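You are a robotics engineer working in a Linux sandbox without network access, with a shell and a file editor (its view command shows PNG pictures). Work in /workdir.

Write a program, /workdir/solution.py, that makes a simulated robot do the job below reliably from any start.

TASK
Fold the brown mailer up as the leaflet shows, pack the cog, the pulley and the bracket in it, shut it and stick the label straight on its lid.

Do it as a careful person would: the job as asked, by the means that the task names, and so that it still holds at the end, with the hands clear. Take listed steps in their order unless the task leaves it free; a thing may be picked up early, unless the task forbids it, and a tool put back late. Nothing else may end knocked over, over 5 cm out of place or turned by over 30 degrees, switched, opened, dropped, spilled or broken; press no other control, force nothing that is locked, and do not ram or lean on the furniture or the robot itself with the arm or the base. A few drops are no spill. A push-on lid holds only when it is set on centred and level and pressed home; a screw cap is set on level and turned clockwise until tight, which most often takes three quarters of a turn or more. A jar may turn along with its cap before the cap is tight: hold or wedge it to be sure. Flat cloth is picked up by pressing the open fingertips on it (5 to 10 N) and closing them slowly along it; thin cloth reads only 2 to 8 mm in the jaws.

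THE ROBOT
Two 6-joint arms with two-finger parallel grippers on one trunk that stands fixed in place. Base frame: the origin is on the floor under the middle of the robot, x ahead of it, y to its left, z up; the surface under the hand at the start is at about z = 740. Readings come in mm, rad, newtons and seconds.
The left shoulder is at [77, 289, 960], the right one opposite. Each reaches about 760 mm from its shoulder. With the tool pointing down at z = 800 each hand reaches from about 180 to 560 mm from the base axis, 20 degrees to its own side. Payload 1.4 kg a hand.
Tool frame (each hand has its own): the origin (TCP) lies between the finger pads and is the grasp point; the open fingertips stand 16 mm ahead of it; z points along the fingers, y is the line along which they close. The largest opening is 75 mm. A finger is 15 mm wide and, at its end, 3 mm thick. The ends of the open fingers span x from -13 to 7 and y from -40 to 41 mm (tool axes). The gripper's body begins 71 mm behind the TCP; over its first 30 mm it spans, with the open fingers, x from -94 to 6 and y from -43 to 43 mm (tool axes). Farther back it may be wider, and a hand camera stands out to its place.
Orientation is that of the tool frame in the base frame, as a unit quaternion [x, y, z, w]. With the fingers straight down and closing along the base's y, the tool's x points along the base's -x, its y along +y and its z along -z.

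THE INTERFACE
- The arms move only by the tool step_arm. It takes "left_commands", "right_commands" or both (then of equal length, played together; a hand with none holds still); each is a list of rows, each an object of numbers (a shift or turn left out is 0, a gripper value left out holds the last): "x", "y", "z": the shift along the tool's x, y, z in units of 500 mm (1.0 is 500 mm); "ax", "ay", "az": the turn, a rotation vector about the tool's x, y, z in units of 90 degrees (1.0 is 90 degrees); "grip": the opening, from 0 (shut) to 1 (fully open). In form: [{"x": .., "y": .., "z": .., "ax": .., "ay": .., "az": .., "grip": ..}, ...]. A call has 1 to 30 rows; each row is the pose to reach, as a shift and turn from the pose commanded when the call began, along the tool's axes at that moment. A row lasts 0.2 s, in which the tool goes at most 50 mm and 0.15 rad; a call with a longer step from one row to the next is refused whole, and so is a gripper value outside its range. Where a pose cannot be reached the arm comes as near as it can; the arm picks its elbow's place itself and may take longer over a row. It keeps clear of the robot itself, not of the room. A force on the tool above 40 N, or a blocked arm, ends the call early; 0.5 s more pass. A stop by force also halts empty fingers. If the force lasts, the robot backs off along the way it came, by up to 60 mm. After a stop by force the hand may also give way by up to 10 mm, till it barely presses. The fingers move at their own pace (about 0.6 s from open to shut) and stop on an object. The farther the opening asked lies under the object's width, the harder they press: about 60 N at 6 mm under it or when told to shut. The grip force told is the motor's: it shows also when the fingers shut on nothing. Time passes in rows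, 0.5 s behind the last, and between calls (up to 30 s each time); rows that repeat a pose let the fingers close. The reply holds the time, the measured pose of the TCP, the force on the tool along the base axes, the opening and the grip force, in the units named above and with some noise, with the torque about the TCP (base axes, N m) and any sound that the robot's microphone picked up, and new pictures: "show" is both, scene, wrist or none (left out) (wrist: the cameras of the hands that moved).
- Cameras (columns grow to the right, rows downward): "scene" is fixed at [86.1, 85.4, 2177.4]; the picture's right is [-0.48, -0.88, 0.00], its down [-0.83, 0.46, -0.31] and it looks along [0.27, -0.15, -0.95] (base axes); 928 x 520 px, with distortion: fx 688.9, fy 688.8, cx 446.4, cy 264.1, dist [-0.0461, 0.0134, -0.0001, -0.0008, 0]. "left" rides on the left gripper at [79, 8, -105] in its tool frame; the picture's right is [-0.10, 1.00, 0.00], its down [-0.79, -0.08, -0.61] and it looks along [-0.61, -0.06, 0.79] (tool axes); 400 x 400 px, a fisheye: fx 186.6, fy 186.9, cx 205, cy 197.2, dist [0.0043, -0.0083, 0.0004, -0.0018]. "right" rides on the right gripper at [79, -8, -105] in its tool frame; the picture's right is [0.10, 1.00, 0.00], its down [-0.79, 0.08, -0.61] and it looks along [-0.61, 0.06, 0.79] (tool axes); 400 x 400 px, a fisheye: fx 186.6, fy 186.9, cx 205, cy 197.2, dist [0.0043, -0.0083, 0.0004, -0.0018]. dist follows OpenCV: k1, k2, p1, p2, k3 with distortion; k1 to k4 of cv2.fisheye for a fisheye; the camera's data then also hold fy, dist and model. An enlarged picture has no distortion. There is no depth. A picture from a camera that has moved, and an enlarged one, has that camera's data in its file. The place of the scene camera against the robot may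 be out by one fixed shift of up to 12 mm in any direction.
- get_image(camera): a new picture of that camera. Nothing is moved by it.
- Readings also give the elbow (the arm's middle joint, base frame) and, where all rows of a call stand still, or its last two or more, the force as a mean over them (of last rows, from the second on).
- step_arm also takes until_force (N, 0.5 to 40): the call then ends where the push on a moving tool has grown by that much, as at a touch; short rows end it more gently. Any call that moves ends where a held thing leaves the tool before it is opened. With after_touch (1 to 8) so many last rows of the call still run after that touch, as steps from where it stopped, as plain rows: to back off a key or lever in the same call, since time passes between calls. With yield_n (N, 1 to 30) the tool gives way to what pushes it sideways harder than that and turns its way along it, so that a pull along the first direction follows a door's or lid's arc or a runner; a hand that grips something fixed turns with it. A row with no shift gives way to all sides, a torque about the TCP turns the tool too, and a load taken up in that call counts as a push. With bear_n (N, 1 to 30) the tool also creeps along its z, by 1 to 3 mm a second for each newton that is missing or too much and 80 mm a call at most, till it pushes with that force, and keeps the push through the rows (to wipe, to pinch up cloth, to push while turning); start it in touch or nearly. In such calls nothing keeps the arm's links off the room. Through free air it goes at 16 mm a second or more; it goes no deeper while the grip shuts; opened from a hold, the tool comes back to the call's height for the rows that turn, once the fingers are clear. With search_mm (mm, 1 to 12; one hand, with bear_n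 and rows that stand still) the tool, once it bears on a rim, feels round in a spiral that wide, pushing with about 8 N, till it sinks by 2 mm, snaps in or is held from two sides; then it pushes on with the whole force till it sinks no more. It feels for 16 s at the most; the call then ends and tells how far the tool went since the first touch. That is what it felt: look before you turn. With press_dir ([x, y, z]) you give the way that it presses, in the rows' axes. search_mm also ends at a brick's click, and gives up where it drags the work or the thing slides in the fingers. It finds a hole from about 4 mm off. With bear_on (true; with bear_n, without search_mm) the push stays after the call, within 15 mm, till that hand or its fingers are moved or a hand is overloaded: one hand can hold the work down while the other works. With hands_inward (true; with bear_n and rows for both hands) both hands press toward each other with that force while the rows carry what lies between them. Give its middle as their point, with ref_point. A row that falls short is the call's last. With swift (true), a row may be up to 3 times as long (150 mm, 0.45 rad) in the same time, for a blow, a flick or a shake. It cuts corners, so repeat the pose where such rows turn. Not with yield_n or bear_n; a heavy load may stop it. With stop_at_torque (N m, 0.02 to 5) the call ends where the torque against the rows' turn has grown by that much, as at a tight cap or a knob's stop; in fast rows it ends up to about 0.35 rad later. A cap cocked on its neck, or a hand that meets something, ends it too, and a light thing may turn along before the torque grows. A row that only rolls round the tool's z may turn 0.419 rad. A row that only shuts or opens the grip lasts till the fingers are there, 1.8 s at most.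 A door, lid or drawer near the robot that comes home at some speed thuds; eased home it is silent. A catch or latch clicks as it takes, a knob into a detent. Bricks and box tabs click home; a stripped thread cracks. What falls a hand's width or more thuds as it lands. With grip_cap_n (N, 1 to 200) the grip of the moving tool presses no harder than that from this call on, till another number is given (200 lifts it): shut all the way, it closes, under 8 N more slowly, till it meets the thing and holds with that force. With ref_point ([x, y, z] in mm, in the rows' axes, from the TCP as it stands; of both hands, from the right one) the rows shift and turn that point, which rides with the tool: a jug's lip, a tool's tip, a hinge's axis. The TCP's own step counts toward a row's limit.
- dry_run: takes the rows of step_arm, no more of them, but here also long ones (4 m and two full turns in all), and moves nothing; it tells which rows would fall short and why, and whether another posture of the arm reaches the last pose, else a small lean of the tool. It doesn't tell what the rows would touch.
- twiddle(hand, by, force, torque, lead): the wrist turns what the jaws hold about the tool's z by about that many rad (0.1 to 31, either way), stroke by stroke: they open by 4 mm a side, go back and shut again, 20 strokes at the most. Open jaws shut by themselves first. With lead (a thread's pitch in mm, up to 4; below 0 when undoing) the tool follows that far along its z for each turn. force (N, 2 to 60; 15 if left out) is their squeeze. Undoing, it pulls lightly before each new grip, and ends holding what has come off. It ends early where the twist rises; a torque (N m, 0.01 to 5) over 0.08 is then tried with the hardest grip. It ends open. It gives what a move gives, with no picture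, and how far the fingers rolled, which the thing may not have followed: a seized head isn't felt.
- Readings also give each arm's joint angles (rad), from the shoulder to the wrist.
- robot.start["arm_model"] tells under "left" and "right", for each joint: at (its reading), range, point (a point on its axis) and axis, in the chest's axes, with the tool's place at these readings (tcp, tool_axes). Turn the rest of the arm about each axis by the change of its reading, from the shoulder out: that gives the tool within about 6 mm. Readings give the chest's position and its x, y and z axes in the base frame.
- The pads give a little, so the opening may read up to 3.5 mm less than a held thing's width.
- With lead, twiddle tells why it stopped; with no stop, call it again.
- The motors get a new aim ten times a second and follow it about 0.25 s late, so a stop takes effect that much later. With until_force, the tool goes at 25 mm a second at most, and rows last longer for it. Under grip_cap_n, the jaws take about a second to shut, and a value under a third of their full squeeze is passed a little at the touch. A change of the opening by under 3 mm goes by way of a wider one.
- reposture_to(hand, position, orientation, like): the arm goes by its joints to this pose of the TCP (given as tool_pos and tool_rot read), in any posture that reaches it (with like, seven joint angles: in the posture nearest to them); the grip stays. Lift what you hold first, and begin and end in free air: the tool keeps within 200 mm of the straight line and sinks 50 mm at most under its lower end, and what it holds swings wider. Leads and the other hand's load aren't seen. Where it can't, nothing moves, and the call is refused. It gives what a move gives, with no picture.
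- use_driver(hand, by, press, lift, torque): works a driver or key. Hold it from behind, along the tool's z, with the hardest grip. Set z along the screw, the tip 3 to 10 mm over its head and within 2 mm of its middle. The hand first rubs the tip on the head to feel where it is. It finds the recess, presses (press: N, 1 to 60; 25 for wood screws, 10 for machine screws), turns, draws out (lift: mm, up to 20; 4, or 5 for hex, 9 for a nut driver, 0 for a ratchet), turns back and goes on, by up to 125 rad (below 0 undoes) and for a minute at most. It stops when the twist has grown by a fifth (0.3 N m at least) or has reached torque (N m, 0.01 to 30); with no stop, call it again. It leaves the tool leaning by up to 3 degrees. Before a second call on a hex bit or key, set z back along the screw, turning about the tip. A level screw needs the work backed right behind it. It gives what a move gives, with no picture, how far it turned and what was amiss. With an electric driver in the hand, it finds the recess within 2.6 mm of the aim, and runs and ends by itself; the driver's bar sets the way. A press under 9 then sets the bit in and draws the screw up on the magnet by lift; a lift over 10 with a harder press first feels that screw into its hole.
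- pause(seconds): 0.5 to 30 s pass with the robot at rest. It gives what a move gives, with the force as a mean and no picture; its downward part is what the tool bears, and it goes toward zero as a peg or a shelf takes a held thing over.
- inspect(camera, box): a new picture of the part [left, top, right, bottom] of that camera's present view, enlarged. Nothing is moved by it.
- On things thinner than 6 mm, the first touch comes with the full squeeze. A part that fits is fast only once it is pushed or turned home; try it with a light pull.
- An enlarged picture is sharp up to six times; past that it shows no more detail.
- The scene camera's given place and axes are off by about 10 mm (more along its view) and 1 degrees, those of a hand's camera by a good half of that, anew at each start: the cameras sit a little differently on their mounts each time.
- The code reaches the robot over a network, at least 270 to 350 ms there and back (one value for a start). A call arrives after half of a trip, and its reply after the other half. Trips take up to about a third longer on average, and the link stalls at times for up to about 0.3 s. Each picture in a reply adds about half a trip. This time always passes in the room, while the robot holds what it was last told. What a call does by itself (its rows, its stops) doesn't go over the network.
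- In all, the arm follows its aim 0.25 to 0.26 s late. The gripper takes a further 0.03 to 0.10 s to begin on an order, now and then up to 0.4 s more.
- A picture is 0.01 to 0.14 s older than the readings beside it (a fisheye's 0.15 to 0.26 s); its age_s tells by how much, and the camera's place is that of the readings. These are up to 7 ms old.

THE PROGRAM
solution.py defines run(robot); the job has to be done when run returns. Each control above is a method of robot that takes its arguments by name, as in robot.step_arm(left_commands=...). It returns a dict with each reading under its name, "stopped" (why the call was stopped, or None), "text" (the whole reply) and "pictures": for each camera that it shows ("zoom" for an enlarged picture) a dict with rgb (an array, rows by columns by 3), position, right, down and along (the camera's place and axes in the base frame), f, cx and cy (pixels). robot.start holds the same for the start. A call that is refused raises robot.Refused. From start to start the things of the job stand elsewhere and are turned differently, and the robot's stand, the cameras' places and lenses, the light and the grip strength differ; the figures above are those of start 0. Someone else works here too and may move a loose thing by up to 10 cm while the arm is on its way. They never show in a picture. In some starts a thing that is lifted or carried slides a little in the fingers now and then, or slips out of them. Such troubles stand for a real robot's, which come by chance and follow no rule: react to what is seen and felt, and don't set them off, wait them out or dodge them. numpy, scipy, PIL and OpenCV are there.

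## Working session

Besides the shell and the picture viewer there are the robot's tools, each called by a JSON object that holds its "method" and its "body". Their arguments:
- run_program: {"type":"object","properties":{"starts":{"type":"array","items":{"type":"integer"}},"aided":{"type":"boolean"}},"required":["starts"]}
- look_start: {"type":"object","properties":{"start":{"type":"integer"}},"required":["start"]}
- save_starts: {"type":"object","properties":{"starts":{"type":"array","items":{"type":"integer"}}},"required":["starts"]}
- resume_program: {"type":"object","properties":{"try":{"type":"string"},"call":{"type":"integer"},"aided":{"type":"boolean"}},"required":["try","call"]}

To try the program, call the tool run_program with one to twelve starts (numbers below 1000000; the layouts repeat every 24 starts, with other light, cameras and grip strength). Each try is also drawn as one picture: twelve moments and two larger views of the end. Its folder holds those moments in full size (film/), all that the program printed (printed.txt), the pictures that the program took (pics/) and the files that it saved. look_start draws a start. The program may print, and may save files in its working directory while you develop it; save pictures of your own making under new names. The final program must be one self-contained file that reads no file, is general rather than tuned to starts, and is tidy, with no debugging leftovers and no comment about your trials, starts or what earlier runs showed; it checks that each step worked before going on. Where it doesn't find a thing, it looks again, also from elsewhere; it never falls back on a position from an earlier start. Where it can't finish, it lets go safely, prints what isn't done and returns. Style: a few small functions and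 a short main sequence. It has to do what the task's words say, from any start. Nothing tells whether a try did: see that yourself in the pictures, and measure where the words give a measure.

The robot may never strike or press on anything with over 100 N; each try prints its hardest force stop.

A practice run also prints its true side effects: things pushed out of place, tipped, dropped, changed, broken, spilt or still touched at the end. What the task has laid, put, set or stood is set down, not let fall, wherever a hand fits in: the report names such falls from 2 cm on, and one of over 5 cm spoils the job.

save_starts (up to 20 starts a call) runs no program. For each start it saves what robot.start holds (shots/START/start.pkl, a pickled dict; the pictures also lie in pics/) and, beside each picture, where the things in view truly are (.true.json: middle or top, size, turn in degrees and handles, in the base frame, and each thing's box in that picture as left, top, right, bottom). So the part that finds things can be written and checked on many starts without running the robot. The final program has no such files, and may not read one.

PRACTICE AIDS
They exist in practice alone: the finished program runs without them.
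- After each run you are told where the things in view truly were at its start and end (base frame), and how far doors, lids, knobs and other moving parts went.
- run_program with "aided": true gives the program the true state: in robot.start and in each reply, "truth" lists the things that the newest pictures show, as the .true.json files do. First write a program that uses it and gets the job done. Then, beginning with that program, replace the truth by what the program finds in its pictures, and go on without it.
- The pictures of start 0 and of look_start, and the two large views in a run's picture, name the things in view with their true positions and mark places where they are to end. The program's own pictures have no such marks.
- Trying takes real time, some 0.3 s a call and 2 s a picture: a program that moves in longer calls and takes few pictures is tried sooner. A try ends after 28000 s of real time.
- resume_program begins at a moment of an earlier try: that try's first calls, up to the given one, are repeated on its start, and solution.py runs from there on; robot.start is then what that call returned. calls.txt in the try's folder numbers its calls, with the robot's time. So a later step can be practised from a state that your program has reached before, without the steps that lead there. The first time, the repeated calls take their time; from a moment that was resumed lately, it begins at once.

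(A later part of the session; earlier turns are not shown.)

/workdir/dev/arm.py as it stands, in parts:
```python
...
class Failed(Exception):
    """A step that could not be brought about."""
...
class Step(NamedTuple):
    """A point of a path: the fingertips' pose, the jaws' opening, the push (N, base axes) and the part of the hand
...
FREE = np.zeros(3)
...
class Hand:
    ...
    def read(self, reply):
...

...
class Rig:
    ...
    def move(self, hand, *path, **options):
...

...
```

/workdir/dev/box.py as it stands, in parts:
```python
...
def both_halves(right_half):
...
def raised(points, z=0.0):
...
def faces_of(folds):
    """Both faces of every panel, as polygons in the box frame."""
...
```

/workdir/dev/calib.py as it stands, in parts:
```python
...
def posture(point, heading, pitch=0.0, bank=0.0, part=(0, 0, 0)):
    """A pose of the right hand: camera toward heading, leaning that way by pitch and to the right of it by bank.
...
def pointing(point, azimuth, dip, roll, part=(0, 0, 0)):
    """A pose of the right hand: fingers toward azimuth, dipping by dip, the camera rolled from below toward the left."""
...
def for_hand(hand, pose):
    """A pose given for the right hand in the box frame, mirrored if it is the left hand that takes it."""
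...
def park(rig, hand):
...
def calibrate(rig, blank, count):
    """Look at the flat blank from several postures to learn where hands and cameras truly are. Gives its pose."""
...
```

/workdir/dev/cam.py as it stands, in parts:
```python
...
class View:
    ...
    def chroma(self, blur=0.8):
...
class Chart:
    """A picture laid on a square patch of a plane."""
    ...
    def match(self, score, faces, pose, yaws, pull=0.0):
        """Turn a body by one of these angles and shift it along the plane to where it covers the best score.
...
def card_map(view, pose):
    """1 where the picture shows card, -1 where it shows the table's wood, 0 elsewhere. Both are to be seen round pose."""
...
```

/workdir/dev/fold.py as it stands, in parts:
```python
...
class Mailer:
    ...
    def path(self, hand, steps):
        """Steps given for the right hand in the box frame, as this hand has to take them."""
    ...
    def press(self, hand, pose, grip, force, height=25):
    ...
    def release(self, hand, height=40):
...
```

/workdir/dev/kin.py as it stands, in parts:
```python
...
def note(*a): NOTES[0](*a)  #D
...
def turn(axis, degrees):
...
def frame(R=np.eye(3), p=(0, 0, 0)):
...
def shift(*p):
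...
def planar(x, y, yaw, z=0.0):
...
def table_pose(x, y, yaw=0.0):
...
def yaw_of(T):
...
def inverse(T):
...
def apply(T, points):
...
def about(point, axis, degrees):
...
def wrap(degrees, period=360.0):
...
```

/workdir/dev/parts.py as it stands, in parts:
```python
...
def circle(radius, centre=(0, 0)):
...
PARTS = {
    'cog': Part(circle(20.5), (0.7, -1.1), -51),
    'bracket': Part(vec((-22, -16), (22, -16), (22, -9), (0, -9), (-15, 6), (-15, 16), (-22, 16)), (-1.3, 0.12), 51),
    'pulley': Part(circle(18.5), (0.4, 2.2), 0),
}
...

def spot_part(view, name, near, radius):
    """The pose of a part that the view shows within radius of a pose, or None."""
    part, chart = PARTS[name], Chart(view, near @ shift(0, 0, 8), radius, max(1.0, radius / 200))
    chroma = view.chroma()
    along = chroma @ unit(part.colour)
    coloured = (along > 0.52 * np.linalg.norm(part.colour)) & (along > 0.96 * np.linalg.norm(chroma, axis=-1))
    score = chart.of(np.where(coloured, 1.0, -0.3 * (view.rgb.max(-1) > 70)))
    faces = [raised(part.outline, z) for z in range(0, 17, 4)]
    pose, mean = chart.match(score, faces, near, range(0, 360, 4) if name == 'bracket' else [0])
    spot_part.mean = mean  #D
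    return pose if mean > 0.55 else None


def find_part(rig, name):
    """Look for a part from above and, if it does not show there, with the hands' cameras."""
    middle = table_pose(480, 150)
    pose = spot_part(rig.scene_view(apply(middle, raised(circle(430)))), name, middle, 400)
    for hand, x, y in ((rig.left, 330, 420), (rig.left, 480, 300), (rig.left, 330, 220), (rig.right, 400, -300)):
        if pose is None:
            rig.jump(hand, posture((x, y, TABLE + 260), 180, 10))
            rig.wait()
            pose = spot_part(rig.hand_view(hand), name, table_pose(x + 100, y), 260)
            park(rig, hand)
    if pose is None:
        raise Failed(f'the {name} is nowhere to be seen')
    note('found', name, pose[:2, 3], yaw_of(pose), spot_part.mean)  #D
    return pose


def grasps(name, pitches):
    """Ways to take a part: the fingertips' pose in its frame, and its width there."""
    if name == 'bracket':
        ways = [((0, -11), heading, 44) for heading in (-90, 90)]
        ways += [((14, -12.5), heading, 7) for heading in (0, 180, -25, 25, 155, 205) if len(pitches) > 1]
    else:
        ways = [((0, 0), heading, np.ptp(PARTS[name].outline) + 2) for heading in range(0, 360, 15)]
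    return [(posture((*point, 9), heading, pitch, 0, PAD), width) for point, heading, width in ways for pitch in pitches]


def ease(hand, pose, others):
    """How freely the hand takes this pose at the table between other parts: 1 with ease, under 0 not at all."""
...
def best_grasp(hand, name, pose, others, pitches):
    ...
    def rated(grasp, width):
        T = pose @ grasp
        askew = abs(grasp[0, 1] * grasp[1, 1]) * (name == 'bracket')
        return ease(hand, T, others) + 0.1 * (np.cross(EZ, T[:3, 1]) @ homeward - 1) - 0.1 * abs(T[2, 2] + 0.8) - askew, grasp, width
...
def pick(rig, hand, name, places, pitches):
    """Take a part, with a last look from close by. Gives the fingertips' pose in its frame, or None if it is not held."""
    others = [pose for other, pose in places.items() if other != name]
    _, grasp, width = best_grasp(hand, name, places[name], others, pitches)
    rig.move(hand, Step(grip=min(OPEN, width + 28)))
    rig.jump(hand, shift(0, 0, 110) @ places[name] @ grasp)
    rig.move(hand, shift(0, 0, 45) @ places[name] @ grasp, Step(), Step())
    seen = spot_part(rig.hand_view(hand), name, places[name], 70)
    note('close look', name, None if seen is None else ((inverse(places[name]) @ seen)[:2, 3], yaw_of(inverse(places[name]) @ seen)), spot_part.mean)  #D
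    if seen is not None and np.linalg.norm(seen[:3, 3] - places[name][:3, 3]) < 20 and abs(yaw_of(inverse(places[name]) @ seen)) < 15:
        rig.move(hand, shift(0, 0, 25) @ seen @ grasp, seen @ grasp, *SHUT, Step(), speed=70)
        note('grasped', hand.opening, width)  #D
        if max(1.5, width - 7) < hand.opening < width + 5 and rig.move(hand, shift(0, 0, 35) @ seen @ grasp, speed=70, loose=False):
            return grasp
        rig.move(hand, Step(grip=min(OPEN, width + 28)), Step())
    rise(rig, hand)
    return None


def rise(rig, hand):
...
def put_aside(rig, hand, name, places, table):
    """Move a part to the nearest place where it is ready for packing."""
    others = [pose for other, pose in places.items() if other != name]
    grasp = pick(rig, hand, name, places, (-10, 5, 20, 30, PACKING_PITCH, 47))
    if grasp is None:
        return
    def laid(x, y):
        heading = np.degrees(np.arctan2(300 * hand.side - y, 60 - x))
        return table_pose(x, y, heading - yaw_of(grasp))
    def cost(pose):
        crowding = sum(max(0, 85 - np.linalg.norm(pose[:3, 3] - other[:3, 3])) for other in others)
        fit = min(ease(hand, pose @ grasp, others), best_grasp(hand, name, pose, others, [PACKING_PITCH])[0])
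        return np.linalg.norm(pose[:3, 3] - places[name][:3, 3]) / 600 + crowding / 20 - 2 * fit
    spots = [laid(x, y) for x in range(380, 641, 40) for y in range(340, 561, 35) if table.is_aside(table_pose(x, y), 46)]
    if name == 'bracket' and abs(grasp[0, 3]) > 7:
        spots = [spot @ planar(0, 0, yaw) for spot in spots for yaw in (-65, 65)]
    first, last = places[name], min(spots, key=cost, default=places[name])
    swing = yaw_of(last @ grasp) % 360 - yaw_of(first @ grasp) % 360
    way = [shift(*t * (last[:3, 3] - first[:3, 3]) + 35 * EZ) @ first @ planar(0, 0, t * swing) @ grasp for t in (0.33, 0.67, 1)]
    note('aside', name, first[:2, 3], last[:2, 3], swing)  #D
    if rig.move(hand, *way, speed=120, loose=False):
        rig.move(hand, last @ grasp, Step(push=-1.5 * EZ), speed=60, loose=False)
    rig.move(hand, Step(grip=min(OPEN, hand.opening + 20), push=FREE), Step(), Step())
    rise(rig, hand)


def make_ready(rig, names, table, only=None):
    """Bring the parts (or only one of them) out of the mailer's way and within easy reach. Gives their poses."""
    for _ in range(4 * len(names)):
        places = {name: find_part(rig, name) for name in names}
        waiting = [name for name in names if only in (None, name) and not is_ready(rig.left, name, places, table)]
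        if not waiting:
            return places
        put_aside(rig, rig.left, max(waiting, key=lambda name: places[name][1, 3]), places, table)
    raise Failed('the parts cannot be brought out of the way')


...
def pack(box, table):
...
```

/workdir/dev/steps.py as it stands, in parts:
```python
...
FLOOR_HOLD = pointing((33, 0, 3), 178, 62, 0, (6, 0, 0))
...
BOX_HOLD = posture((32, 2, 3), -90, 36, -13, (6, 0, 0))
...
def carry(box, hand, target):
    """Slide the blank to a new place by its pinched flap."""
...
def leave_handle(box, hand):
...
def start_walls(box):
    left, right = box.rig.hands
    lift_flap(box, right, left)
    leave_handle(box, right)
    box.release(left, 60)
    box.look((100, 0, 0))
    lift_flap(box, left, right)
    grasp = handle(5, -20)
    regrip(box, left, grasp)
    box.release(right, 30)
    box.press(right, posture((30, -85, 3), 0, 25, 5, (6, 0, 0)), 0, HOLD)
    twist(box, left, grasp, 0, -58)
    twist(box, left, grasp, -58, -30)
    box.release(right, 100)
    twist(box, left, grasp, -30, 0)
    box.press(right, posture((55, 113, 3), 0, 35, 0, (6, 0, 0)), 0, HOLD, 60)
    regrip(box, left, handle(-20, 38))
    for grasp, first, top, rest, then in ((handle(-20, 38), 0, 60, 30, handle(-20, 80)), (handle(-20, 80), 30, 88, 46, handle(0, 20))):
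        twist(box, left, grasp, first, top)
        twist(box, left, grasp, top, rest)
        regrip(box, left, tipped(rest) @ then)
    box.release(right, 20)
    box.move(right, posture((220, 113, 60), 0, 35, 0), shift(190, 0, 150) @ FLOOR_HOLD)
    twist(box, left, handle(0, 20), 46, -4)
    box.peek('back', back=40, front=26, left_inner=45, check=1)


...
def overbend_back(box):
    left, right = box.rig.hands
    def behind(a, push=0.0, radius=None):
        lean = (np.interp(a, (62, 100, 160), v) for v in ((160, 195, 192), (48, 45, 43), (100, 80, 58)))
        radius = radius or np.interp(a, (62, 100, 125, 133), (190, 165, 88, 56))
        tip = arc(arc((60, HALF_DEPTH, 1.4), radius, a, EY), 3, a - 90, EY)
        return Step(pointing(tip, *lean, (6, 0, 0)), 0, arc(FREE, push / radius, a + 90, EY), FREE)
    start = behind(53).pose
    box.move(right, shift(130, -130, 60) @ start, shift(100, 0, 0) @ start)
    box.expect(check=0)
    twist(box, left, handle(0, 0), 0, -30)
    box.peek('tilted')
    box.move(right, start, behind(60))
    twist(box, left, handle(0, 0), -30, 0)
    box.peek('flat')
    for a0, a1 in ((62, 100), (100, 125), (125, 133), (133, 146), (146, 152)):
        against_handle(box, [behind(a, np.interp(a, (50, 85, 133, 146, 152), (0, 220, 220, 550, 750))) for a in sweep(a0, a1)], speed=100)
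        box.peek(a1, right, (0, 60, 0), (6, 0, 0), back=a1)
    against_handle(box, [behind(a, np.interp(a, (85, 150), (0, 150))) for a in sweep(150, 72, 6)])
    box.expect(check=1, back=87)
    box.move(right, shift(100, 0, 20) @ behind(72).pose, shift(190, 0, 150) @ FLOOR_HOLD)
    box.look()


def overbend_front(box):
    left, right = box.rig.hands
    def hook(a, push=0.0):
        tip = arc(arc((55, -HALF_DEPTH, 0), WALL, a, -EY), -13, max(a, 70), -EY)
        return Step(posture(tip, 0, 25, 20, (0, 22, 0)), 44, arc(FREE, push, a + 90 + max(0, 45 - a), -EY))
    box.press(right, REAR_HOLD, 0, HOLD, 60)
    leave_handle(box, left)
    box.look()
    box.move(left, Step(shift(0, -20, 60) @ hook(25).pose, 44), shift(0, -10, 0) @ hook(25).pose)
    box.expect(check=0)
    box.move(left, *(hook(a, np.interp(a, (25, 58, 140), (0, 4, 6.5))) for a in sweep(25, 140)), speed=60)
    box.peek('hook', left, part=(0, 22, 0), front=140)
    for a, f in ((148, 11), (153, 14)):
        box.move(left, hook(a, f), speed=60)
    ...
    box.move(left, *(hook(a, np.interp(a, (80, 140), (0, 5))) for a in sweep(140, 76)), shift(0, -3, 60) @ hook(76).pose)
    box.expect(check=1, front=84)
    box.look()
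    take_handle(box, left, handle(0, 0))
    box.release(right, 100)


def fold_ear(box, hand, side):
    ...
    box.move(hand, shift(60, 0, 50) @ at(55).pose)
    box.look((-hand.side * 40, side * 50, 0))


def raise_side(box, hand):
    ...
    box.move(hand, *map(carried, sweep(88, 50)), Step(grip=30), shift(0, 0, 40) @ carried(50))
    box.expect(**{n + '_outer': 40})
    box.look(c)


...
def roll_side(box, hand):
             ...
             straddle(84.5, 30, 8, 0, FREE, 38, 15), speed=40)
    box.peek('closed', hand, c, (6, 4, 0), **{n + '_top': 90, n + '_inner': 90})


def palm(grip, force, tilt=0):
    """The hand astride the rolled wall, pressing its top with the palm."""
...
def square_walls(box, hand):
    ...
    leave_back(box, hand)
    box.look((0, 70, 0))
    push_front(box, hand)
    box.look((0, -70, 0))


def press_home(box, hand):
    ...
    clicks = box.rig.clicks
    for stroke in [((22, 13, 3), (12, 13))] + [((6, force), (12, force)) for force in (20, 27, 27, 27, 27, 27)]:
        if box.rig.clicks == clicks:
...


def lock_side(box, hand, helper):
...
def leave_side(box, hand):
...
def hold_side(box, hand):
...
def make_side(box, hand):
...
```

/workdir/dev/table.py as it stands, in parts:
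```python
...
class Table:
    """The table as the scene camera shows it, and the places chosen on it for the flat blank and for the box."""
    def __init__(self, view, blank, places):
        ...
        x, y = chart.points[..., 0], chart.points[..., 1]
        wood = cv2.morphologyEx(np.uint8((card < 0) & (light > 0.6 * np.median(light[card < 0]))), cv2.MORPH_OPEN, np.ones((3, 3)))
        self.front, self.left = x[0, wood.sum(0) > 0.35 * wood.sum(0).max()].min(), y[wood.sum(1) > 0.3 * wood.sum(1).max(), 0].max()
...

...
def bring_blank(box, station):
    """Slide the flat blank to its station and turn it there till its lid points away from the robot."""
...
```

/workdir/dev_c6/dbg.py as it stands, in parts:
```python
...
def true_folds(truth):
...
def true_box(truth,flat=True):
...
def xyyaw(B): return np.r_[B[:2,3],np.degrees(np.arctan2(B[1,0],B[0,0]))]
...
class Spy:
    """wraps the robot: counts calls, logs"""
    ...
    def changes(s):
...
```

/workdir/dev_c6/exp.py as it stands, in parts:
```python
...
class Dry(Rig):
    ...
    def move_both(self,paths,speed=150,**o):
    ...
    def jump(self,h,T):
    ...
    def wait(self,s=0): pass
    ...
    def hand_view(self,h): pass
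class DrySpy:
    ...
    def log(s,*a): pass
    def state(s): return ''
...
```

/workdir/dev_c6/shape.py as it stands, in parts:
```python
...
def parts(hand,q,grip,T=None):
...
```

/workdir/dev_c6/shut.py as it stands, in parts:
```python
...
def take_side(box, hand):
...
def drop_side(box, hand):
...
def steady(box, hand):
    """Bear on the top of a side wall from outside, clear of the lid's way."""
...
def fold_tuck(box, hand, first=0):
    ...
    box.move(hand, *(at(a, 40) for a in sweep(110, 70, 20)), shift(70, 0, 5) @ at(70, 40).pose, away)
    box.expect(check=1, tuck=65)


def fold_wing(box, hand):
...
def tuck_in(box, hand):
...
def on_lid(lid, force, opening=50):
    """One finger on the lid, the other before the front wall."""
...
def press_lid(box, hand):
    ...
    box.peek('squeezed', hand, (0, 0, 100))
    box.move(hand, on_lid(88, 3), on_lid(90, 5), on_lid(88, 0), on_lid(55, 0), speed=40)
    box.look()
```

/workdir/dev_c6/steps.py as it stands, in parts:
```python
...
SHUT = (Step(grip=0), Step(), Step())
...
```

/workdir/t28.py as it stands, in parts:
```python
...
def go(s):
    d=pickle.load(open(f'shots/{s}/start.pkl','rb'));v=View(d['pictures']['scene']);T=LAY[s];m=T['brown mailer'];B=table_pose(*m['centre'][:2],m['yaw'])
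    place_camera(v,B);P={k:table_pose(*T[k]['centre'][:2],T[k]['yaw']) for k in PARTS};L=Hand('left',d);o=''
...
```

```bash
cd /workdir; python - <<'E'
import re
s=open('dev/parts.py').read()
s=s.replace("def spot_part(view, name, near, radius):","def spot_part(view, name, near, radius, least=0.5):").replace("if mean > 0.55 else","if mean > least else")
a=s.index('def find_part');b=s.index('def grasps')
s=s[:a]+'''def find_part(rig, name, overview):
    """Look closely at where a part shows from above or, if it does not, search for it with the hands' cameras."""
    pose = spot_part(overview, name, PARTS_AREA, 380, 0.08)
    if pose is not None:
        pose = spot_part(rig.scene_view(apply(pose, raised(circle(70)))), name, pose, 60)
    for hand, x, y in ((rig.left, 330, 420), (rig.left, 480, 300), (rig.left, 330, 220), (rig.right, 400, -300)):
        if pose is None:
            rig.jump(hand, posture((x, y, TABLE + 260), 180, 10))
            rig.wait()
            pose = spot_part(rig.hand_view(hand), name, table_pose(x + 100, y), 260)
            park(rig, hand)
    if pose is None:
        raise Failed(f'the {name} is nowhere to be seen')
    note('found', name, pose, spot_part.mean)  #D
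    return pose


'''+s[b:]
s=s.replace("        places = {name: find_part(rig, name) for name in names}\n","        places = find_parts(rig, names)\n")
s=s.replace("def grasps(",'''def find_parts(rig, names):
    overview = rig.scene_view(apply(PARTS_AREA, raised(circle(390))))
    return {name: find_part(rig, name, overview) for name in names}


def grasps(''').replace("PAD = (","PARTS_AREA = table_pose(490, 230)\nPAD = (")
s=s.replace("        ways += [((14, -12.5), heading, 7) for heading in (0, 180, -25, 25, 155, 205) if len(pitches) > 1]",
"""        ways += [(point, along + back + askew, 7) for point, along in (((14, -12.5), 0), ((-18.5, 12), 90))
                 for back in (0, 180) for askew in (-40, -20, 0, 20, 40) if len(pitches) > 1]""")
s=s.replace("askew = abs(grasp[0, 1] * grasp[1, 1]) * (name == 'bracket')","askew = (0.5 * abs(grasp[0, 1] * grasp[1, 1]) + 0.2 * (grasp[1, 3] > 0)) * (name == 'bracket')")
s=s.replace("abs(grasp[0, 3]) > 7:","grasp[0, 3] > 7:").replace("hand.opening < width + 5","hand.opening < max(20, width + 5)")
open('dev/parts.py','w').write(s)
s=open('dev/table.py').read();open('dev/table.py','w').write(s.replace('light > 0.6 *','light > 0.68 *'))

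s=open('dev/steps.py').read()
s=s.replace("    box.look((100, 0, 0))\n","    box.look(right_top=12, right_inner=32)\n")
s=s.replace("    box.peek('back', back=40, front=26, left_inner=45, check=1)\n","    box.expect(check=1)\n    box.look(back=36, front=26, left_top=12, left_inner=36)\n")
s=s.replace("shift(190, 0, 150) @ FLOOR_HOLD)\n    box.look()\n","shift(190, 0, 150) @ FLOOR_HOLD)\n    box.look(back=82)\n")
s=s.replace("    box.expect(check=1, front=84)\n    box.look()\n","    box.expect(check=1, front=84)\n    box.look(front=80)\n")
s=s.replace("box.look((-hand.side * 40, side * 50, 0))","box.look(**{name: 78})")
s=s.replace("    box.expect(**{n + '_outer': 40})\n    box.look(c)\n","    box.look(**{hand.name + '_outer': 40, hand.name + '_inner': 30})\n")
s=s.replace("box.look((0, 70, 0))","box.look()").replace("box.look((0, -70, 0))","box.look()").replace("box.look(c)","box.look()")
s=s.replace("    box.peek('closed', hand","    box.folds.update({f'{hand.name} {part}': 90.0 for part in ('outer', 'top', 'inner', 'front ear', 'back ear')})\n    box.peek('closed', hand")
s=s.replace("[((22, 13, 3), (12, 13))] + [((6, force), (12, force)) for force in (20, 27, 27, 27, 27, 27)]","[((22, 13, 3), (12, 13))] + [((6, force), (opening, force)) for force, opening in ((20, 12), (24, 10), (27, 12), (27, 10), (27, 12), (27, 12))]")
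s=re.sub(r"    box\.(store|all)\(\)\n","",s)
open('dev/steps.py','w').write(s)
s=open('dev/shut.py').read()
s=s.replace("    box.look(c)\n","    box.look(**{hand.name + '_wing': 90})\n").replace("    box.expect(check=1, tuck=65)\n","    box.expect(check=1)\n    box.look(tuck=65)\n")
s=s.replace("on_lid(55, 0), speed=40)\n    box.look()\n","on_lid(55, 0), speed=40)\n    box.move(hand, posture((200, 0, 200), -45, 20))\n")
open('dev/shut.py','w').write(s)
E
cat > dev/label.py <<'E'
from shut import *

# ---------------------------------------------------------------- the label
LABEL = raised(both_halves([(30, -40), (30, 40)]))
FEEDER_TOP = raised(both_halves([(60, -59), (60, 59)]))
FEEDER_HEIGHT = 75.0
LABEL_SPOT = vec(21, 2, 71)     # the label's middle on the lid (box frame)
PINCH = vec(0, -29, 0)          # where the label is held (its own frame)


def spot_label(view, near, radius, yaws):
    """The pose of the label within the plane of a pose near it, or None."""
    chart, light = Chart(view, near, radius, 0.8), view.rgb.min(-1)
    pale = chart.of((view.chroma().sum(-1) < 0.42) & (light > 0.6 * np.percentile(chart.of(light), 97)))
    score = np.where(cv2.morphologyEx(pale, cv2.MORPH_CLOSE, np.ones((9, 9))) > 0.5, 1, -chart.of(0.3 + 0.7 * (view.rgb[..., 0] > 75)))
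    pose = chart.match(score, [LABEL], near, yaws)[0]
    pose, mean = chart.match(score, [LABEL], pose, np.arange(-3, 3.1, 0.5))
    spot_label.mean = mean  #D
    return pose if mean > 0.6 else None


def find_label(rig, table):
    """Find the dark feeder, and the label that juts out from its top."""
    area = planar(table.front + 290, -380, 0, TABLE + FEEDER_HEIGHT)
    view = rig.scene_view(apply(area, raised(circle(300))))
    chart = Chart(view, area, 270, 3)
    dark = (view.rgb[..., 0] < 90) & (view.chroma().sum(-1) < 0.3)
    feeder = chart.match(chart.of(dark - 0.2), [FEEDER_TOP], area, range(0, 90, 6))[0]
    label = spot_label(rig.scene_view(apply(feeder, raised(circle(125)))), feeder, 125, range(0, 180, 4))
    if label is None:
        rig.jump(rig.right, posture(feeder[:3, 3] + (-50, 0, 100), 180, 10))
        rig.wait()
        label = spot_label(rig.hand_view(rig.right), feeder, 160, range(0, 180, 4))
        park(rig, rig.right)
    if label is None:
        raise Failed('the label is not on its feeder')
    label = label if (inverse(label) @ feeder)[1, 3] > 0 else label @ planar(0, 0, 180)
    note('found', 'label', label, spot_label.mean)  #D
    return label


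def offered(dip, height=0.0):
    """The label with its far edge over its place on the lid, and its near end raised by dip (box frame)."""
    return shift(*LABEL_SPOT + (0, 40, 1 + height)) @ frame(turn(EX, -dip)) @ shift(0, -40, 0)


def take_label(box, hand, label):
    """Pinch the label's free end and peel it off. Gives the fingertips' pose in the label's frame, or None."""
    def rating(dip, slant, roll):
        grasp = pointing(PINCH, 90 + slant, 0, roll)
        taking, laying = label @ about(PINCH, EX, -dip) @ grasp, box.pose @ offered(30) @ grasp
        return min(ease(hand, T, []) for T in (taking, taking @ shift(0, 0, -40), laying)) - dip / 100 - abs(slant - 15) / 200
    dip, slant, roll = max(((dip, slant, roll) for dip in (35, 45, 55) for slant in range(-30, 46, 15) for roll in (90, -90)),
                           key=lambda way: rating(*way))
    note('label way', dip, slant, roll, rating(dip, slant, roll))  #D
    rig, grasp = box.rig, pointing(PINCH, 90 + slant, 0, roll)
    pose = label @ about(PINCH, EX, -dip) @ grasp
    rig.move(hand, Step(grip=44))
    rig.jump(hand, shift(0, 0, 60) @ pose @ shift(0, 0, -45))
    rig.move(hand, pose @ shift(0, 0, -45), Step(), Step())
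    seen = spot_label(rig.hand_view(hand), label, 90, range(-12, 13, 4))
    note('close look', None if seen is None else ((inverse(label) @ seen)[:2, 3], yaw_of(inverse(label) @ seen)), spot_label.mean)  #D
    if seen is not None and np.linalg.norm(seen[:3, 3] - label[:3, 3]) > 12:
        rise(rig, hand)
        return None
    rig.move(hand, pose, *SHUT, speed=60)
    rig.move(hand, *(shift(*label[:3, :3] @ (0, 0.25 * z, z)) @ pose for z in (45, 100)), speed=50)
    return about(PINCH, EX, 4) @ grasp


def lay_label(box, hand, helper, grasp):
    """Set the label's far edge on the lid, hold it there with the other hand, and draw the fingers out from its near end."""
    def held(dip, height=0.0, bend=0.0):
        return offered(dip, height) @ about(PINCH, EX, -bend) @ grasp
    box.move(hand, shift(150, 20, 0) @ held(38, 50), held(34, 20))
    box.rig.wait()
    expected = hand.pose @ inverse(grasp)
    seen = spot_label(box.rig.scene_view(apply(expected, raised(circle(90)))), expected, 90, range(-30, 31, 4))
    note('in hand', None if seen is None else ((inverse(expected) @ seen)[:2, 3], yaw_of(inverse(expected) @ seen)), spot_label.mean)  #D
    if seen is None:
        return False
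    grasp = inverse(seen) @ hand.goal
    box.look()
    box.move(helper, Step(grip=0))
    box.rig.jump(helper, box.pose @ for_hand(helper, shift(140, 0, 90) @ fingertip(0, 26)))
    box.move_both({hand: [held(34, 12)], helper: [shift(10, 0, 35) @ fingertip(0, 26)]})
    box.move(hand, held(33), held(18, 0, 15), speed=40)
    box.press(helper, fingertip(0, 26), 0, 4)
    box.move(hand, held(13, 0, 20), Step(grip=10), Step(), *(shift(*p) @ held(13, 0, 20) for p in ((5, -12, 3), (20, -40, 8))), speed=35)
    box.move(hand, shift(130, -10, 70) @ held(13, 0, 35))
    box.release(helper, 14)
    return True


def fingertip(x, y):
    """The left hand's pose (given as for the right) that presses on this point of the stuck label."""
    return posture((LABEL_SPOT + (x, y, 0)) * (-1, 1, 1), 0, 30, 0, (6, 0, 0))


def dab_label(box, hand):
    """Press the label on, row by row from its far end."""
    spots = [(x, y) for y, side in zip((33, 16, 0, -16, -33), (1, -1, 1, -1, 1)) for x in (-21 * side, 0, 21 * side)]
    for x, y in spots:
        pose, above = fingertip(x, y), shift(0, 0, 14 - 0.12 * y) @ fingertip(x, y)
        box.move(hand, above, pose, Step(push=-4 * EZ), Step(), Step(push=FREE), above, speed=70)


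def stick_label(box, table):
    rig = box.rig
    for _ in range(3):
        grasp = take_label(box, rig.right, find_label(rig, table))
        laid = grasp is not None and lay_label(box, rig.right, rig.left, grasp)
        park(rig, rig.right)
        if laid:
            box.look()
            dab_label(box, rig.left)
            box.move(rig.left, posture((200, 0, 200), -45, 20))
            park(rig, rig.left)
            return
    raise Failed('the label does not come off its feeder')
E
cat > dev/main.py <<'E'
from label import *

# ---------------------------------------------------------------- the job
def find_blank(rig):
    view, middle = rig.scene_view(), table_pose(470, 0)
    chart = Chart(view, middle, 500, 5)
    blank, mean = chart.match(chart.of(card_map(view, middle)), faces_of({}), middle, range(0, 360, 3))
    if mean < 0.6:
        raise Failed('the flat mailer is not to be seen')
    return blank


def measure(box, count):
    for attempt in range(3):
        try:
            box.pose = calibrate(box.rig, find_blank(box.rig), count)
            note('G', box.pose)  #D
            return
        except Failed as e:
            note(e)  #D
            if attempt == 2:
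                raise


def park_both(rig):
    for hand in rig.hands:
        rise(rig, hand)


def survey(box, job):
    rig = box.rig
    for hand in rig.hands:
        park(rig, hand)
    measure(box, 6)
    job['table'] = table = Table(rig.scene_view(), box.pose, find_parts(rig, PARTS).values())
    note('table', table.front, table.left, table.flat[:2, 3], table.upright[:2, 3])  #D


def clear(box, job):
    make_ready(box.rig, list(PARTS), job['table'])


def bring(box, job):
    bring_blank(box, job['table'].flat)
    park_both(box.rig)


def recalibrate(box, job):
    measure(box, len(VIEWPOINTS))
    make_ready(box.rig, list(PARTS), job['table'])


def beside(box, hand):
    box.rig.jump(hand, box.pose @ for_hand(hand, posture((220, -20, 150), -90, 15)))


def walls(box, job):
    for hand in box.rig.hands:
        beside(box, hand)
    box.look()
    start_walls(box)
    carry(box, box.rig.left, job['table'].upright)
    box.look()


def overbend(box, job):
    left, right = box.rig.hands
    overbend_front(box)
    overbend_back(box)
    leave_handle(box, left)
    box.move(left, posture((200, -20, 130), -90, 20))
    box.look()
    box.press(left, BOX_HOLD, 0, 17, 90)
    box.look()


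def right_side(box, job):
    make_side(box, box.rig.right)


def right_lock(box, job):
    lock_side(box, box.rig.right, box.rig.left)
    hold_side(box, box.rig.right)
    box.look()


def left_side(box, job):
    make_side(box, box.rig.left)


def left_lock(box, job):
    left, right = box.rig.hands
    box.expect(check=0)
    box.move(left, palm(13, 0), palm(13, 6), palm(22, 6), speed=40)
    press_home(box, left)
    leave_side(box, left)
    leave_side(box, right)
    park_both(box.rig)


def packing(box, job):
    pack(box, job['table'])


def flaps(box, job):
    left, right = box.rig.hands
    for hand in box.rig.hands:
        beside(box, hand)
    box.look()
    take_side(box, left)
    box.look()
    fold_tuck(box, right)
    fold_wing(box, right)
    drop_side(box, left)
    take_side(box, right)
    box.look()
    fold_wing(box, left)
    drop_side(box, right)
    box.look()


def shutting(box, job):
    left, right = box.rig.hands
    steady(box, right)
    box.look()
    tuck_in(box, left)
    press_lid(box, left)
    box.release(right, 60)
    park_both(box.rig)
    box.folds.update(lid=88, tuck=92)
    box.look()


def labelling(box, job):
    stick_label(box, job['table'])
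    box.look()


PHASES = [survey, clear, bring, recalibrate, walls, overbend, right_side, right_lock, left_side, left_lock, packing, flaps, shutting, labelling]
E
cat > dev/lab.py <<'E'
from shape import *
from main import *
from exp import body_gap,table_gap,both_gaps,offset
import traceback,time
def fmt(a):
    if isinstance(a,(float,np.floating)): return f'{a:.2f}'.rstrip('0').rstrip('.') if abs(a)<10 else f'{a:.0f}'
    if isinstance(a,(tuple,list,np.ndarray)): return '('+' '.join(fmt(round(x,1) if isinstance(x,float) else x) for x in a)+')'
    return str(a)
ab=lambda k:''.join(w[0] for w in k.split()).upper() if ' ' in k else k
class Box(Mailer):
    G=np.eye(4);PEEK=False
    def expect(s,**k): pass
    def fine(s,side): pass
    def peek(s,tag,hand=None,c=(0,0,0),part=(0,0,0),**k):
        if not s.PEEK: return
        s.rig.scene_view(apply(s.pose,vec(*c)+130*np.array([(-1,-1,0),(1,1,0),(-1,1,0),(1,-1,0)])))
        if not hand: return s.S.log(' .',tag,s.S.changes())
        I=np.diag([-hand.side,1,1,1])@inverse(s.pose);f=lambda v:' '.join(f'{x:.0f}' for x in v);o=vec(*part)*(1,-hand.side,1)
        s.S.log(' .',tag,f(apply(I@hand.goal,o)),'|',f(apply(I@hand.pose,o)),'| F',f(I[:3,:3]@hand.force),'|',hand.opening,s.S.changes())
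    def look(s,**k):
        import inspect
        who=inspect.stack()[1].function;prior=(s.pose,dict(s.folds),k)
        try: super().look(**k)
        finally:
            e='';T=None
            if any(t['name']=='brown mailer' for t in s.S.truth):
                T=s.G@true_box(s.S.truth,False);d=xyyaw(inverse(T)@s.pose);tf=true_folds(s.S.truth)
                e=('ERR '+fmt(d) if np.abs(d).max()>1.6 else '')+''.join(f' !{ab(n)}{s.folds[n]-v:+.0f}' for n,v in tf.items() if abs(s.folds[n]-v)>(5 if n in('front','back','lid') else 12))
            s.S.log(who,s.S.changes() if T is not None else fmt(xyyaw(s.pose))+' '+' '.join(f'{ab(n)}={v:.0f}' for n,v in s.folds.items() if abs(v-prior[1][n])>2.5),e,fmt(s.seen) if s.seen[0]<80 or s.seen[1]>.04 else '')
            v=s.rig.last;rgb=v.rgb;v.rgb=cv2.imencode('.png',np.uint8(rgb))[1];pickle.dump((who,v,prior,T,dict(s.S.folds),s.pose,s.folds),open(f'look{s.S.n}.pkl','wb'));v.rgb=rgb
class SpyRig(Rig):
    def scene_view(s,p=None):
        s.last=super().scene_view(p);return s.last
def runner(first='survey',last='labelling',state=None,peek=(),extra=None):
    def run(robot):
        n0=int(re.findall(r'state(\d+)',state)[0]) if state else 0
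        S=Spy(robot,n0)
        if state:
            box,job,S.folds=pickle.load(open(state,'rb'));box.rig.robot=S;S.changes()
        else: box,job=Box(SpyRig(S),None),{}
        box.S=S
        def tell(*a):
            if a[0]=='G':
                if S.truth: box.G=a[1]@inverse(true_box(S.truth));S.log('G',fmt(xyyaw(a[1])-xyyaw(true_box(S.truth))))
            elif a[0]=='found':
                t=[t for t in S.truth if t['name']==a[1]];d=wrap(xyyaw(inverse(box.G)@a[2])-[*t[0]['centre'][:2],t[0]['yaw']])[:2+(a[1] in('bracket','label'))] if t else xyyaw(a[2])
                if np.abs(d).max()>3 or a[3]<.65: S.log('found',a[1],fmt(d),fmt(a[3]))
            else: S.log(*map(fmt,a))
        NOTES[0]=tell;names=[p.__name__ for p in PHASES];t0=time.time()
        try:
            for p in ([extra] if extra else PHASES[names.index(first):names.index(last)+1]):
                box.PEEK=p.__name__ in peek;S.stops=0;p(box,job)
                box.S=box.rig.robot=box.rig.last=None;pickle.dump((box,job,S.folds),open(f'state{S.n}_{p.__name__}.pkl','wb'));box.S=box.rig.robot=S
                S.log('==',p.__name__,f'{time.time()-t0:.0f}s')
        except Exception:
            S.log('FAIL',' '.join(re.sub(r'File ".*/(\w+).py", line (\d+), in',r'\1:\2',l.strip()) for l in traceback.format_exc().split('\n')[2:] if not l.startswith('    '))[-500:])
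    return run
def resume(run,after,last=None,**k):
    import glob
    names=[p.__name__ for p in PHASES];first=names[min(names.index(after)+1,len(names)-1)]
    return runner(first,last or first,glob.glob(f'/workdir/runs/{run}/state*_{after}.pkl')[0],**k)
E
cat > solution.py <<'E'
import sys; sys.path.insert(0,'/workdir/dev')
from lab import *
run=runner(last='recalibrate')
E
cat > last.sh <<'E'
#!/bin/bash
n=$(ls -d /workdir/runs/* | tail -1 | xargs basename | cut -d_ -f1)
for d in /workdir/runs/${n}_*; do echo "--- $(basename $d)"; cut -c1-${2:-400} $d/log.txt | sed 's/ *$//' | tail -${1:-200} | tr '\n' ';' | sed 's/;#/; /g'; echo; done
E
python -c "import solution"
```

```text
(no output)
```

{"method": "run_program", "body": {"starts": [3,10], "aided": true}}

```text
start 3: the program ran to its end; ended at 299 s after 206 calls; force stops 0; side effects: none; picture: runs/077_start3/film.png
truly, at the start (base frame, mm): brown mailer middle [515.0, 59.0, 741.0], turned 132.0 degrees; cog middle [479.0, 294.0, 748.0], turned 91.0 degrees; brown mailer inside top [512.0, 56.0, 743.0], turned 132.0 degrees; pulley middle [322.0, 489.0, 748.0], turned 100.0 degrees; bracket middle [592.0, 302.0, 748.0], turned 154.0 degrees; label middle [358.0, -309.0, 815.0], turned -75.0 degrees; brown mailer right lid wing middle [318.0, 24.0, 741.0], turned to 0.0 degrees (shut 90.0, open 0.0); brown mailer tuck flap middle [330.0, -109.0, 741.0], turned to -0.0 degrees (shut 90.0, open 0.0); brown mailer lid middle [390.0, -55.0, 741.0], turned to -0.0 degrees (shut 90.0, open 0.0); brown mailer right inner wall middle [380.0, 208.0, 741.0], turned to -0.0 degrees (shut 90.0, open 0.0); brown mailer right back ear middle [377.0, 86.0, 741.0], turned to 0.0 degrees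 (shut 90.0, open 0.0); brown mailer right wall top middle [404.0, 181.0, 741.0], turned to -0.0 degrees (shut 90.0, open 0.0); brown mailer back wall middle [452.0, 1.0, 741.0], turned to -0.0 degrees (shut 90.0, open 0.0); brown mailer right outer wall middle [429.0, 153.0, 741.0], turned to -0.0 degrees (shut 90.0, open 0.0); brown mailer left lid wing middle [462.0, -134.0, 741.0], turned to 0.0 degrees (shut 90.0, open 0.0); brown mailer right front ear middle [501.0, 199.0, 741.0], turned to -0.0 degrees (shut 90.0, open 0.0)
truly, at the end (base frame, mm): brown mailer middle [386.0, 104.0, 742.0], turned -91.0 degrees; cog middle [470.0, 451.0, 748.0], turned 111.0 degrees; brown mailer inside top [390.0, 103.0, 743.0], turned -91.0 degrees; pulley middle [322.0, 489.0, 748.0], turned 100.0 degrees; bracket middle [628.0, 356.0, 748.0], turned -110.0 degrees; label middle [358.0, -309.0, 815.0], turned -75.0 degrees; label feeder middle [399.0, -298.0, 777.0], turned -75.0 degrees; brown mailer left inner wall middle [390.0, 305.0, 742.0], turned to 0.0 degrees (shut 90.0, open 0.0); brown mailer left wall top middle [389.0, 268.0, 742.0], turned to 0.2 degrees (shut 90.0, open 0.0); brown mailer left front ear middle [304.0, 218.0, 742.0], turned to 0.3 degrees (shut 90.0, open 0.0)
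truly, parts that move: brown mailer right lid wing turns from 90 (shut) to 0 (open) degrees: 0 at the start, 0 to 0.6 on the way, 0.6 at the end; brown mailer tuck flap turns from 90 (shut) to 0 (open) degrees: -0 at the start, -0 to 0.4 on the way, 0.4 at the end; brown mailer lid turns from 90 (shut) to 0 (open) degrees: -0 at the start, -0 to 0.1 on the way, -0 at the end; brown mailer right inner wall turns from 90 (shut) to 0 (open) degrees: -0 at the start, -0 to -0 on the way, 0 at the end; brown mailer right back ear turns from 90 (shut) to 0 (open) degrees: 0 at the start, -0.1 to 0.6 on the way, 0 at the end; brown mailer right wall top turns from 90 (shut) to 0 (open) degrees: -0 at the start, -0 to 0.2 on the way, 0.2 at the end; brown mailer back wall turns from 90 (shut) to 0 (open) degrees: -0 at the start, -0 to -0 on the way, 0 at the end; brown mailer right outer wall turns from 90 (shut) to 0 (open) degrees: -0 at the start, -0 to 0.1 on the way, -0 at the end

start 10: the program ran to its end; ended at 209 s after 171 calls; force stops 0; side effects: none; picture: runs/077_start10/film.png
truly, at the start (base frame, mm): brown mailer middle [452.0, 72.0, 741.0], turned -108.0 degrees; cog middle [636.0, 287.0, 748.0], turned -150.0 degrees; brown mailer inside top [456.0, 71.0, 743.0], turned -108.0 degrees; pulley middle [670.0, 410.0, 748.0], turned -4.0 degrees; bracket middle [719.0, 119.0, 748.0], turned 103.0 degrees; label middle [551.0, -453.0, 815.0], turned -78.0 degrees; brown mailer left front ear middle [406.0, 205.0, 741.0], turned to -0.0 degrees (shut 90.0, open 0.0); brown mailer right inner wall middle [391.0, -120.0, 741.0], turned to -0.0 degrees (shut 90.0, open 0.0); brown mailer right wall top middle [402.0, -85.0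, 741.0], turned to -0.0 degrees (shut 90.0, open 0.0); brown mailer right front ear middle [338.0, -10.0, 741.0], turned to -0.0 degrees (shut 90.0, open 0.0); brown mailer right outer wall middle [413.0, -50.0, 741.0], turned to -0.0 degrees (shut 90.0, open 0.0); brown mailer front wall middle [371.0, 98.0, 741.0], turned to 0.0 degrees (shut 90.0, open 0.0); brown mailer left outer wall middle [490.0, 193.0, 741.0], turned to -0.0 degrees (shut 90.0, open 0.0); brown mailer left wall top middle [502.0, 229.0, 741.0], turned to -0.0 degrees (shut 90.0, open 0.0); brown mailer right back ear middle [498.0, -61.0, 741.0], turned to 0.0 degrees (shut 90.0, open 0.0); brown mailer left inner wall middle [513.0, 264.0, 741.0], turned to -0.0 degrees (shut 90.0, open 0.0)
truly, at the end (base frame, mm): brown mailer middle [452.0, 72.0, 741.0], turned -108.0 degrees; cog middle [636.0, 287.0, 748.0], turned -150.0 degrees; brown mailer inside top [456.0, 71.0, 743.0], turned -108.0 degrees; pulley middle [670.0, 410.0, 748.0], turned -4.0 degrees; bracket middle [719.0, 119.0, 748.0], turned 103.0 degrees; label middle [551.0, -453.0, 815.0], turned -78.0 degrees
truly, parts that move: brown mailer left front ear turns from 90 (shut) to 0 (open) degrees: -0 at the start, -0 to -0 on the way, -0 at the end; brown mailer right inner wall turns from 90 (shut) to 0 (open) degrees: -0 at the start, -0 to -0 on the way, -0 at the end; brown mailer right wall top turns from 90 (shut) to 0 (open) degrees: -0 at the start, -0 to -0 on the way, -0 at the end; brown mailer right front ear turns from 90 (shut) to 0 (open) degrees: -0 at the start, -0 to -0 on the way, -0 at the end; brown mailer right outer wall turns from 90 (shut) to 0 (open) degrees: -0 at the start, -0 to -0 on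 the way, -0 at the end; brown mailer front wall turns from 90 (shut) to 0 (open) degrees: 0 at the start, 0 to 0 on the way, 0 at the end; brown mailer left outer wall turns from 90 (shut) to 0 (open) degrees: -0 at the start, -0 to -0 on the way, -0 at the end; brown mailer left wall top turns from 90 (shut) to 0 (open) degrees: -0 at the start, -0 to -0 on the way, -0 at the end
```

```bash
cd /workdir; ./last.sh
```

```text
--- 077_start10
#46 calibrated (6 6) 0.9 4.85; 46 G (-16 6.3 0.8); 49 found cog (1.3 -3.2) 0.9; 51 found pulley (0.2 -5.2) 0.94; 51 table 320 624 (420 25) (405 25); 51 == survey 100s; 53 found cog (0.3 -3.2) 0.9; 54 found bracket (-1.8 -0.1 -3.8) 0.81; 55 found pulley (0.2 -5.2) 0.94; 59 close look bracket ((-7 -13) -92) 0.67; 63 found cog (1.3 -3.2) 0.9; 65 found pulley (0.2 -5.2) 0.94; 69 close look bracket ((-7 -15) -144) 0.68; 73 found cog (0.3 -3.2) 0.9; 74 found bracket (-1.8 -0.1 -3.8) 0.81; 75 found pulley (0.2 -5.2) 0.94; 79 close look bracket ((-9 -12) -92) 0.67; 83 found cog (0.3 -3.2) 0.9; 85 found pulley (0.2 -5.2) 0.94; 89 close look bracket ((-6 -17) -140) 0.67; 93 found cog (1.3 -3.2) 0.9; 95 found pulley (0.2 -5.2) 0.94; 99 close look bracket ((-9 -23) -132) 0.73; 103 found cog (0.3 -3.2) 0.9; 105 found pulley (0.2 -5.2) 0.94; 109 close look bracket None 0.48; 113 found cog (0.3 -3.2) 0.9; 115 found pulley (0.2 -5.2) 0.94; 119 close look bracket ((-4 -16) -136) 0.68; 123 found cog (0.3 -3.2) 0.9; 125 found pulley (0.2 -5.2) 0.94; 129 close look bracket None 0.48; 133 found cog (0.3 -3.2) 0.9; 135 found pulley (0.2 -5.2) 0.94; 139 close look bracket ((-9 -16) -144) 0.69; 143 found cog (0.3 -3.2) 0.9; 145 found pulley (0.2 -5.2) 0.94; 149 close look bracket ((-5 -14) -140) 0.64; 153 found cog (0.3 -3.2) 0.9; 155 found pulley (0.2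 -5.2) 0.94; 159 close look bracket ((-10 -20) -140) 0.71; 163 found cog (0.3 -3.2) 0.9; 164 found bracket (-1.8 -0.1 -3.8) 0.81; 165 found pulley (0.2 -5.2) 0.94; 169 close look bracket ((-7 -12) -88) 0.65; 171 FAIL main:40 clear parts:156 make_ready arm.Failed: the parts cannot be brought out of the way;
--- 077_start3
#46 calibrated (6 6) 0.94 3.08; 46 G (-10 -3.1 -0.1); 50 found bracket (-0.7 -3.6 -1.9) 0.87; 51 found pulley (3.5 -2.7) 0.94; 51 table 232 640 (375 100) (405 100); 51 == survey 98s; 54 found bracket (-0.7 -3.6 -1.9) 0.87; 55 found pulley (3.5 -2.7) 0.94; 59 close look bracket ((10 -4) 0) 0.63; 60 grasped 5.6 7; 61 aside bracket (582 295) (620 340) 97; 69 found bracket (2 -4.8 -1.9) 0.8; 70 found pulley (3.5 -2.7) 0.94; 74 close look cog ((-5 2) 0) 0.77; 75 grasped 40 43; 76 aside cog (471 289) (460 445) 20; 83 found cog (1.9 -3.4) 0.89; 84 found bracket (2 -4.8 -1.9) 0.8; 85 found pulley (3.5 -2.7) 0.94; 85 == clear 190s; 86 bring_blank X=515 Y=59 yaw=132; 93 bring_blank X=470 Y=125; 98 bring_blank X=456 Y=159 yaw=169; 103 bring_blank X=421 Y=155 yaw=-155 ERR (-2 0 -0.6) !tuck+17; 108 bring_blank X=401 Y=131 yaw=-113; 113 bring_blank X=387 Y=108 yaw=-94 ERR (-1.5 1.9 -0.2); 118 bring_blank Y=104 yaw=-91; 122 == bring 363s; 202 calibrated (12 12) 0.92 3.09; 202 G (-1.6 -2.5 -0.7); 206 found pulley (0.2 -3.7) 0.94; 206 == recalibrate 515s;
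```

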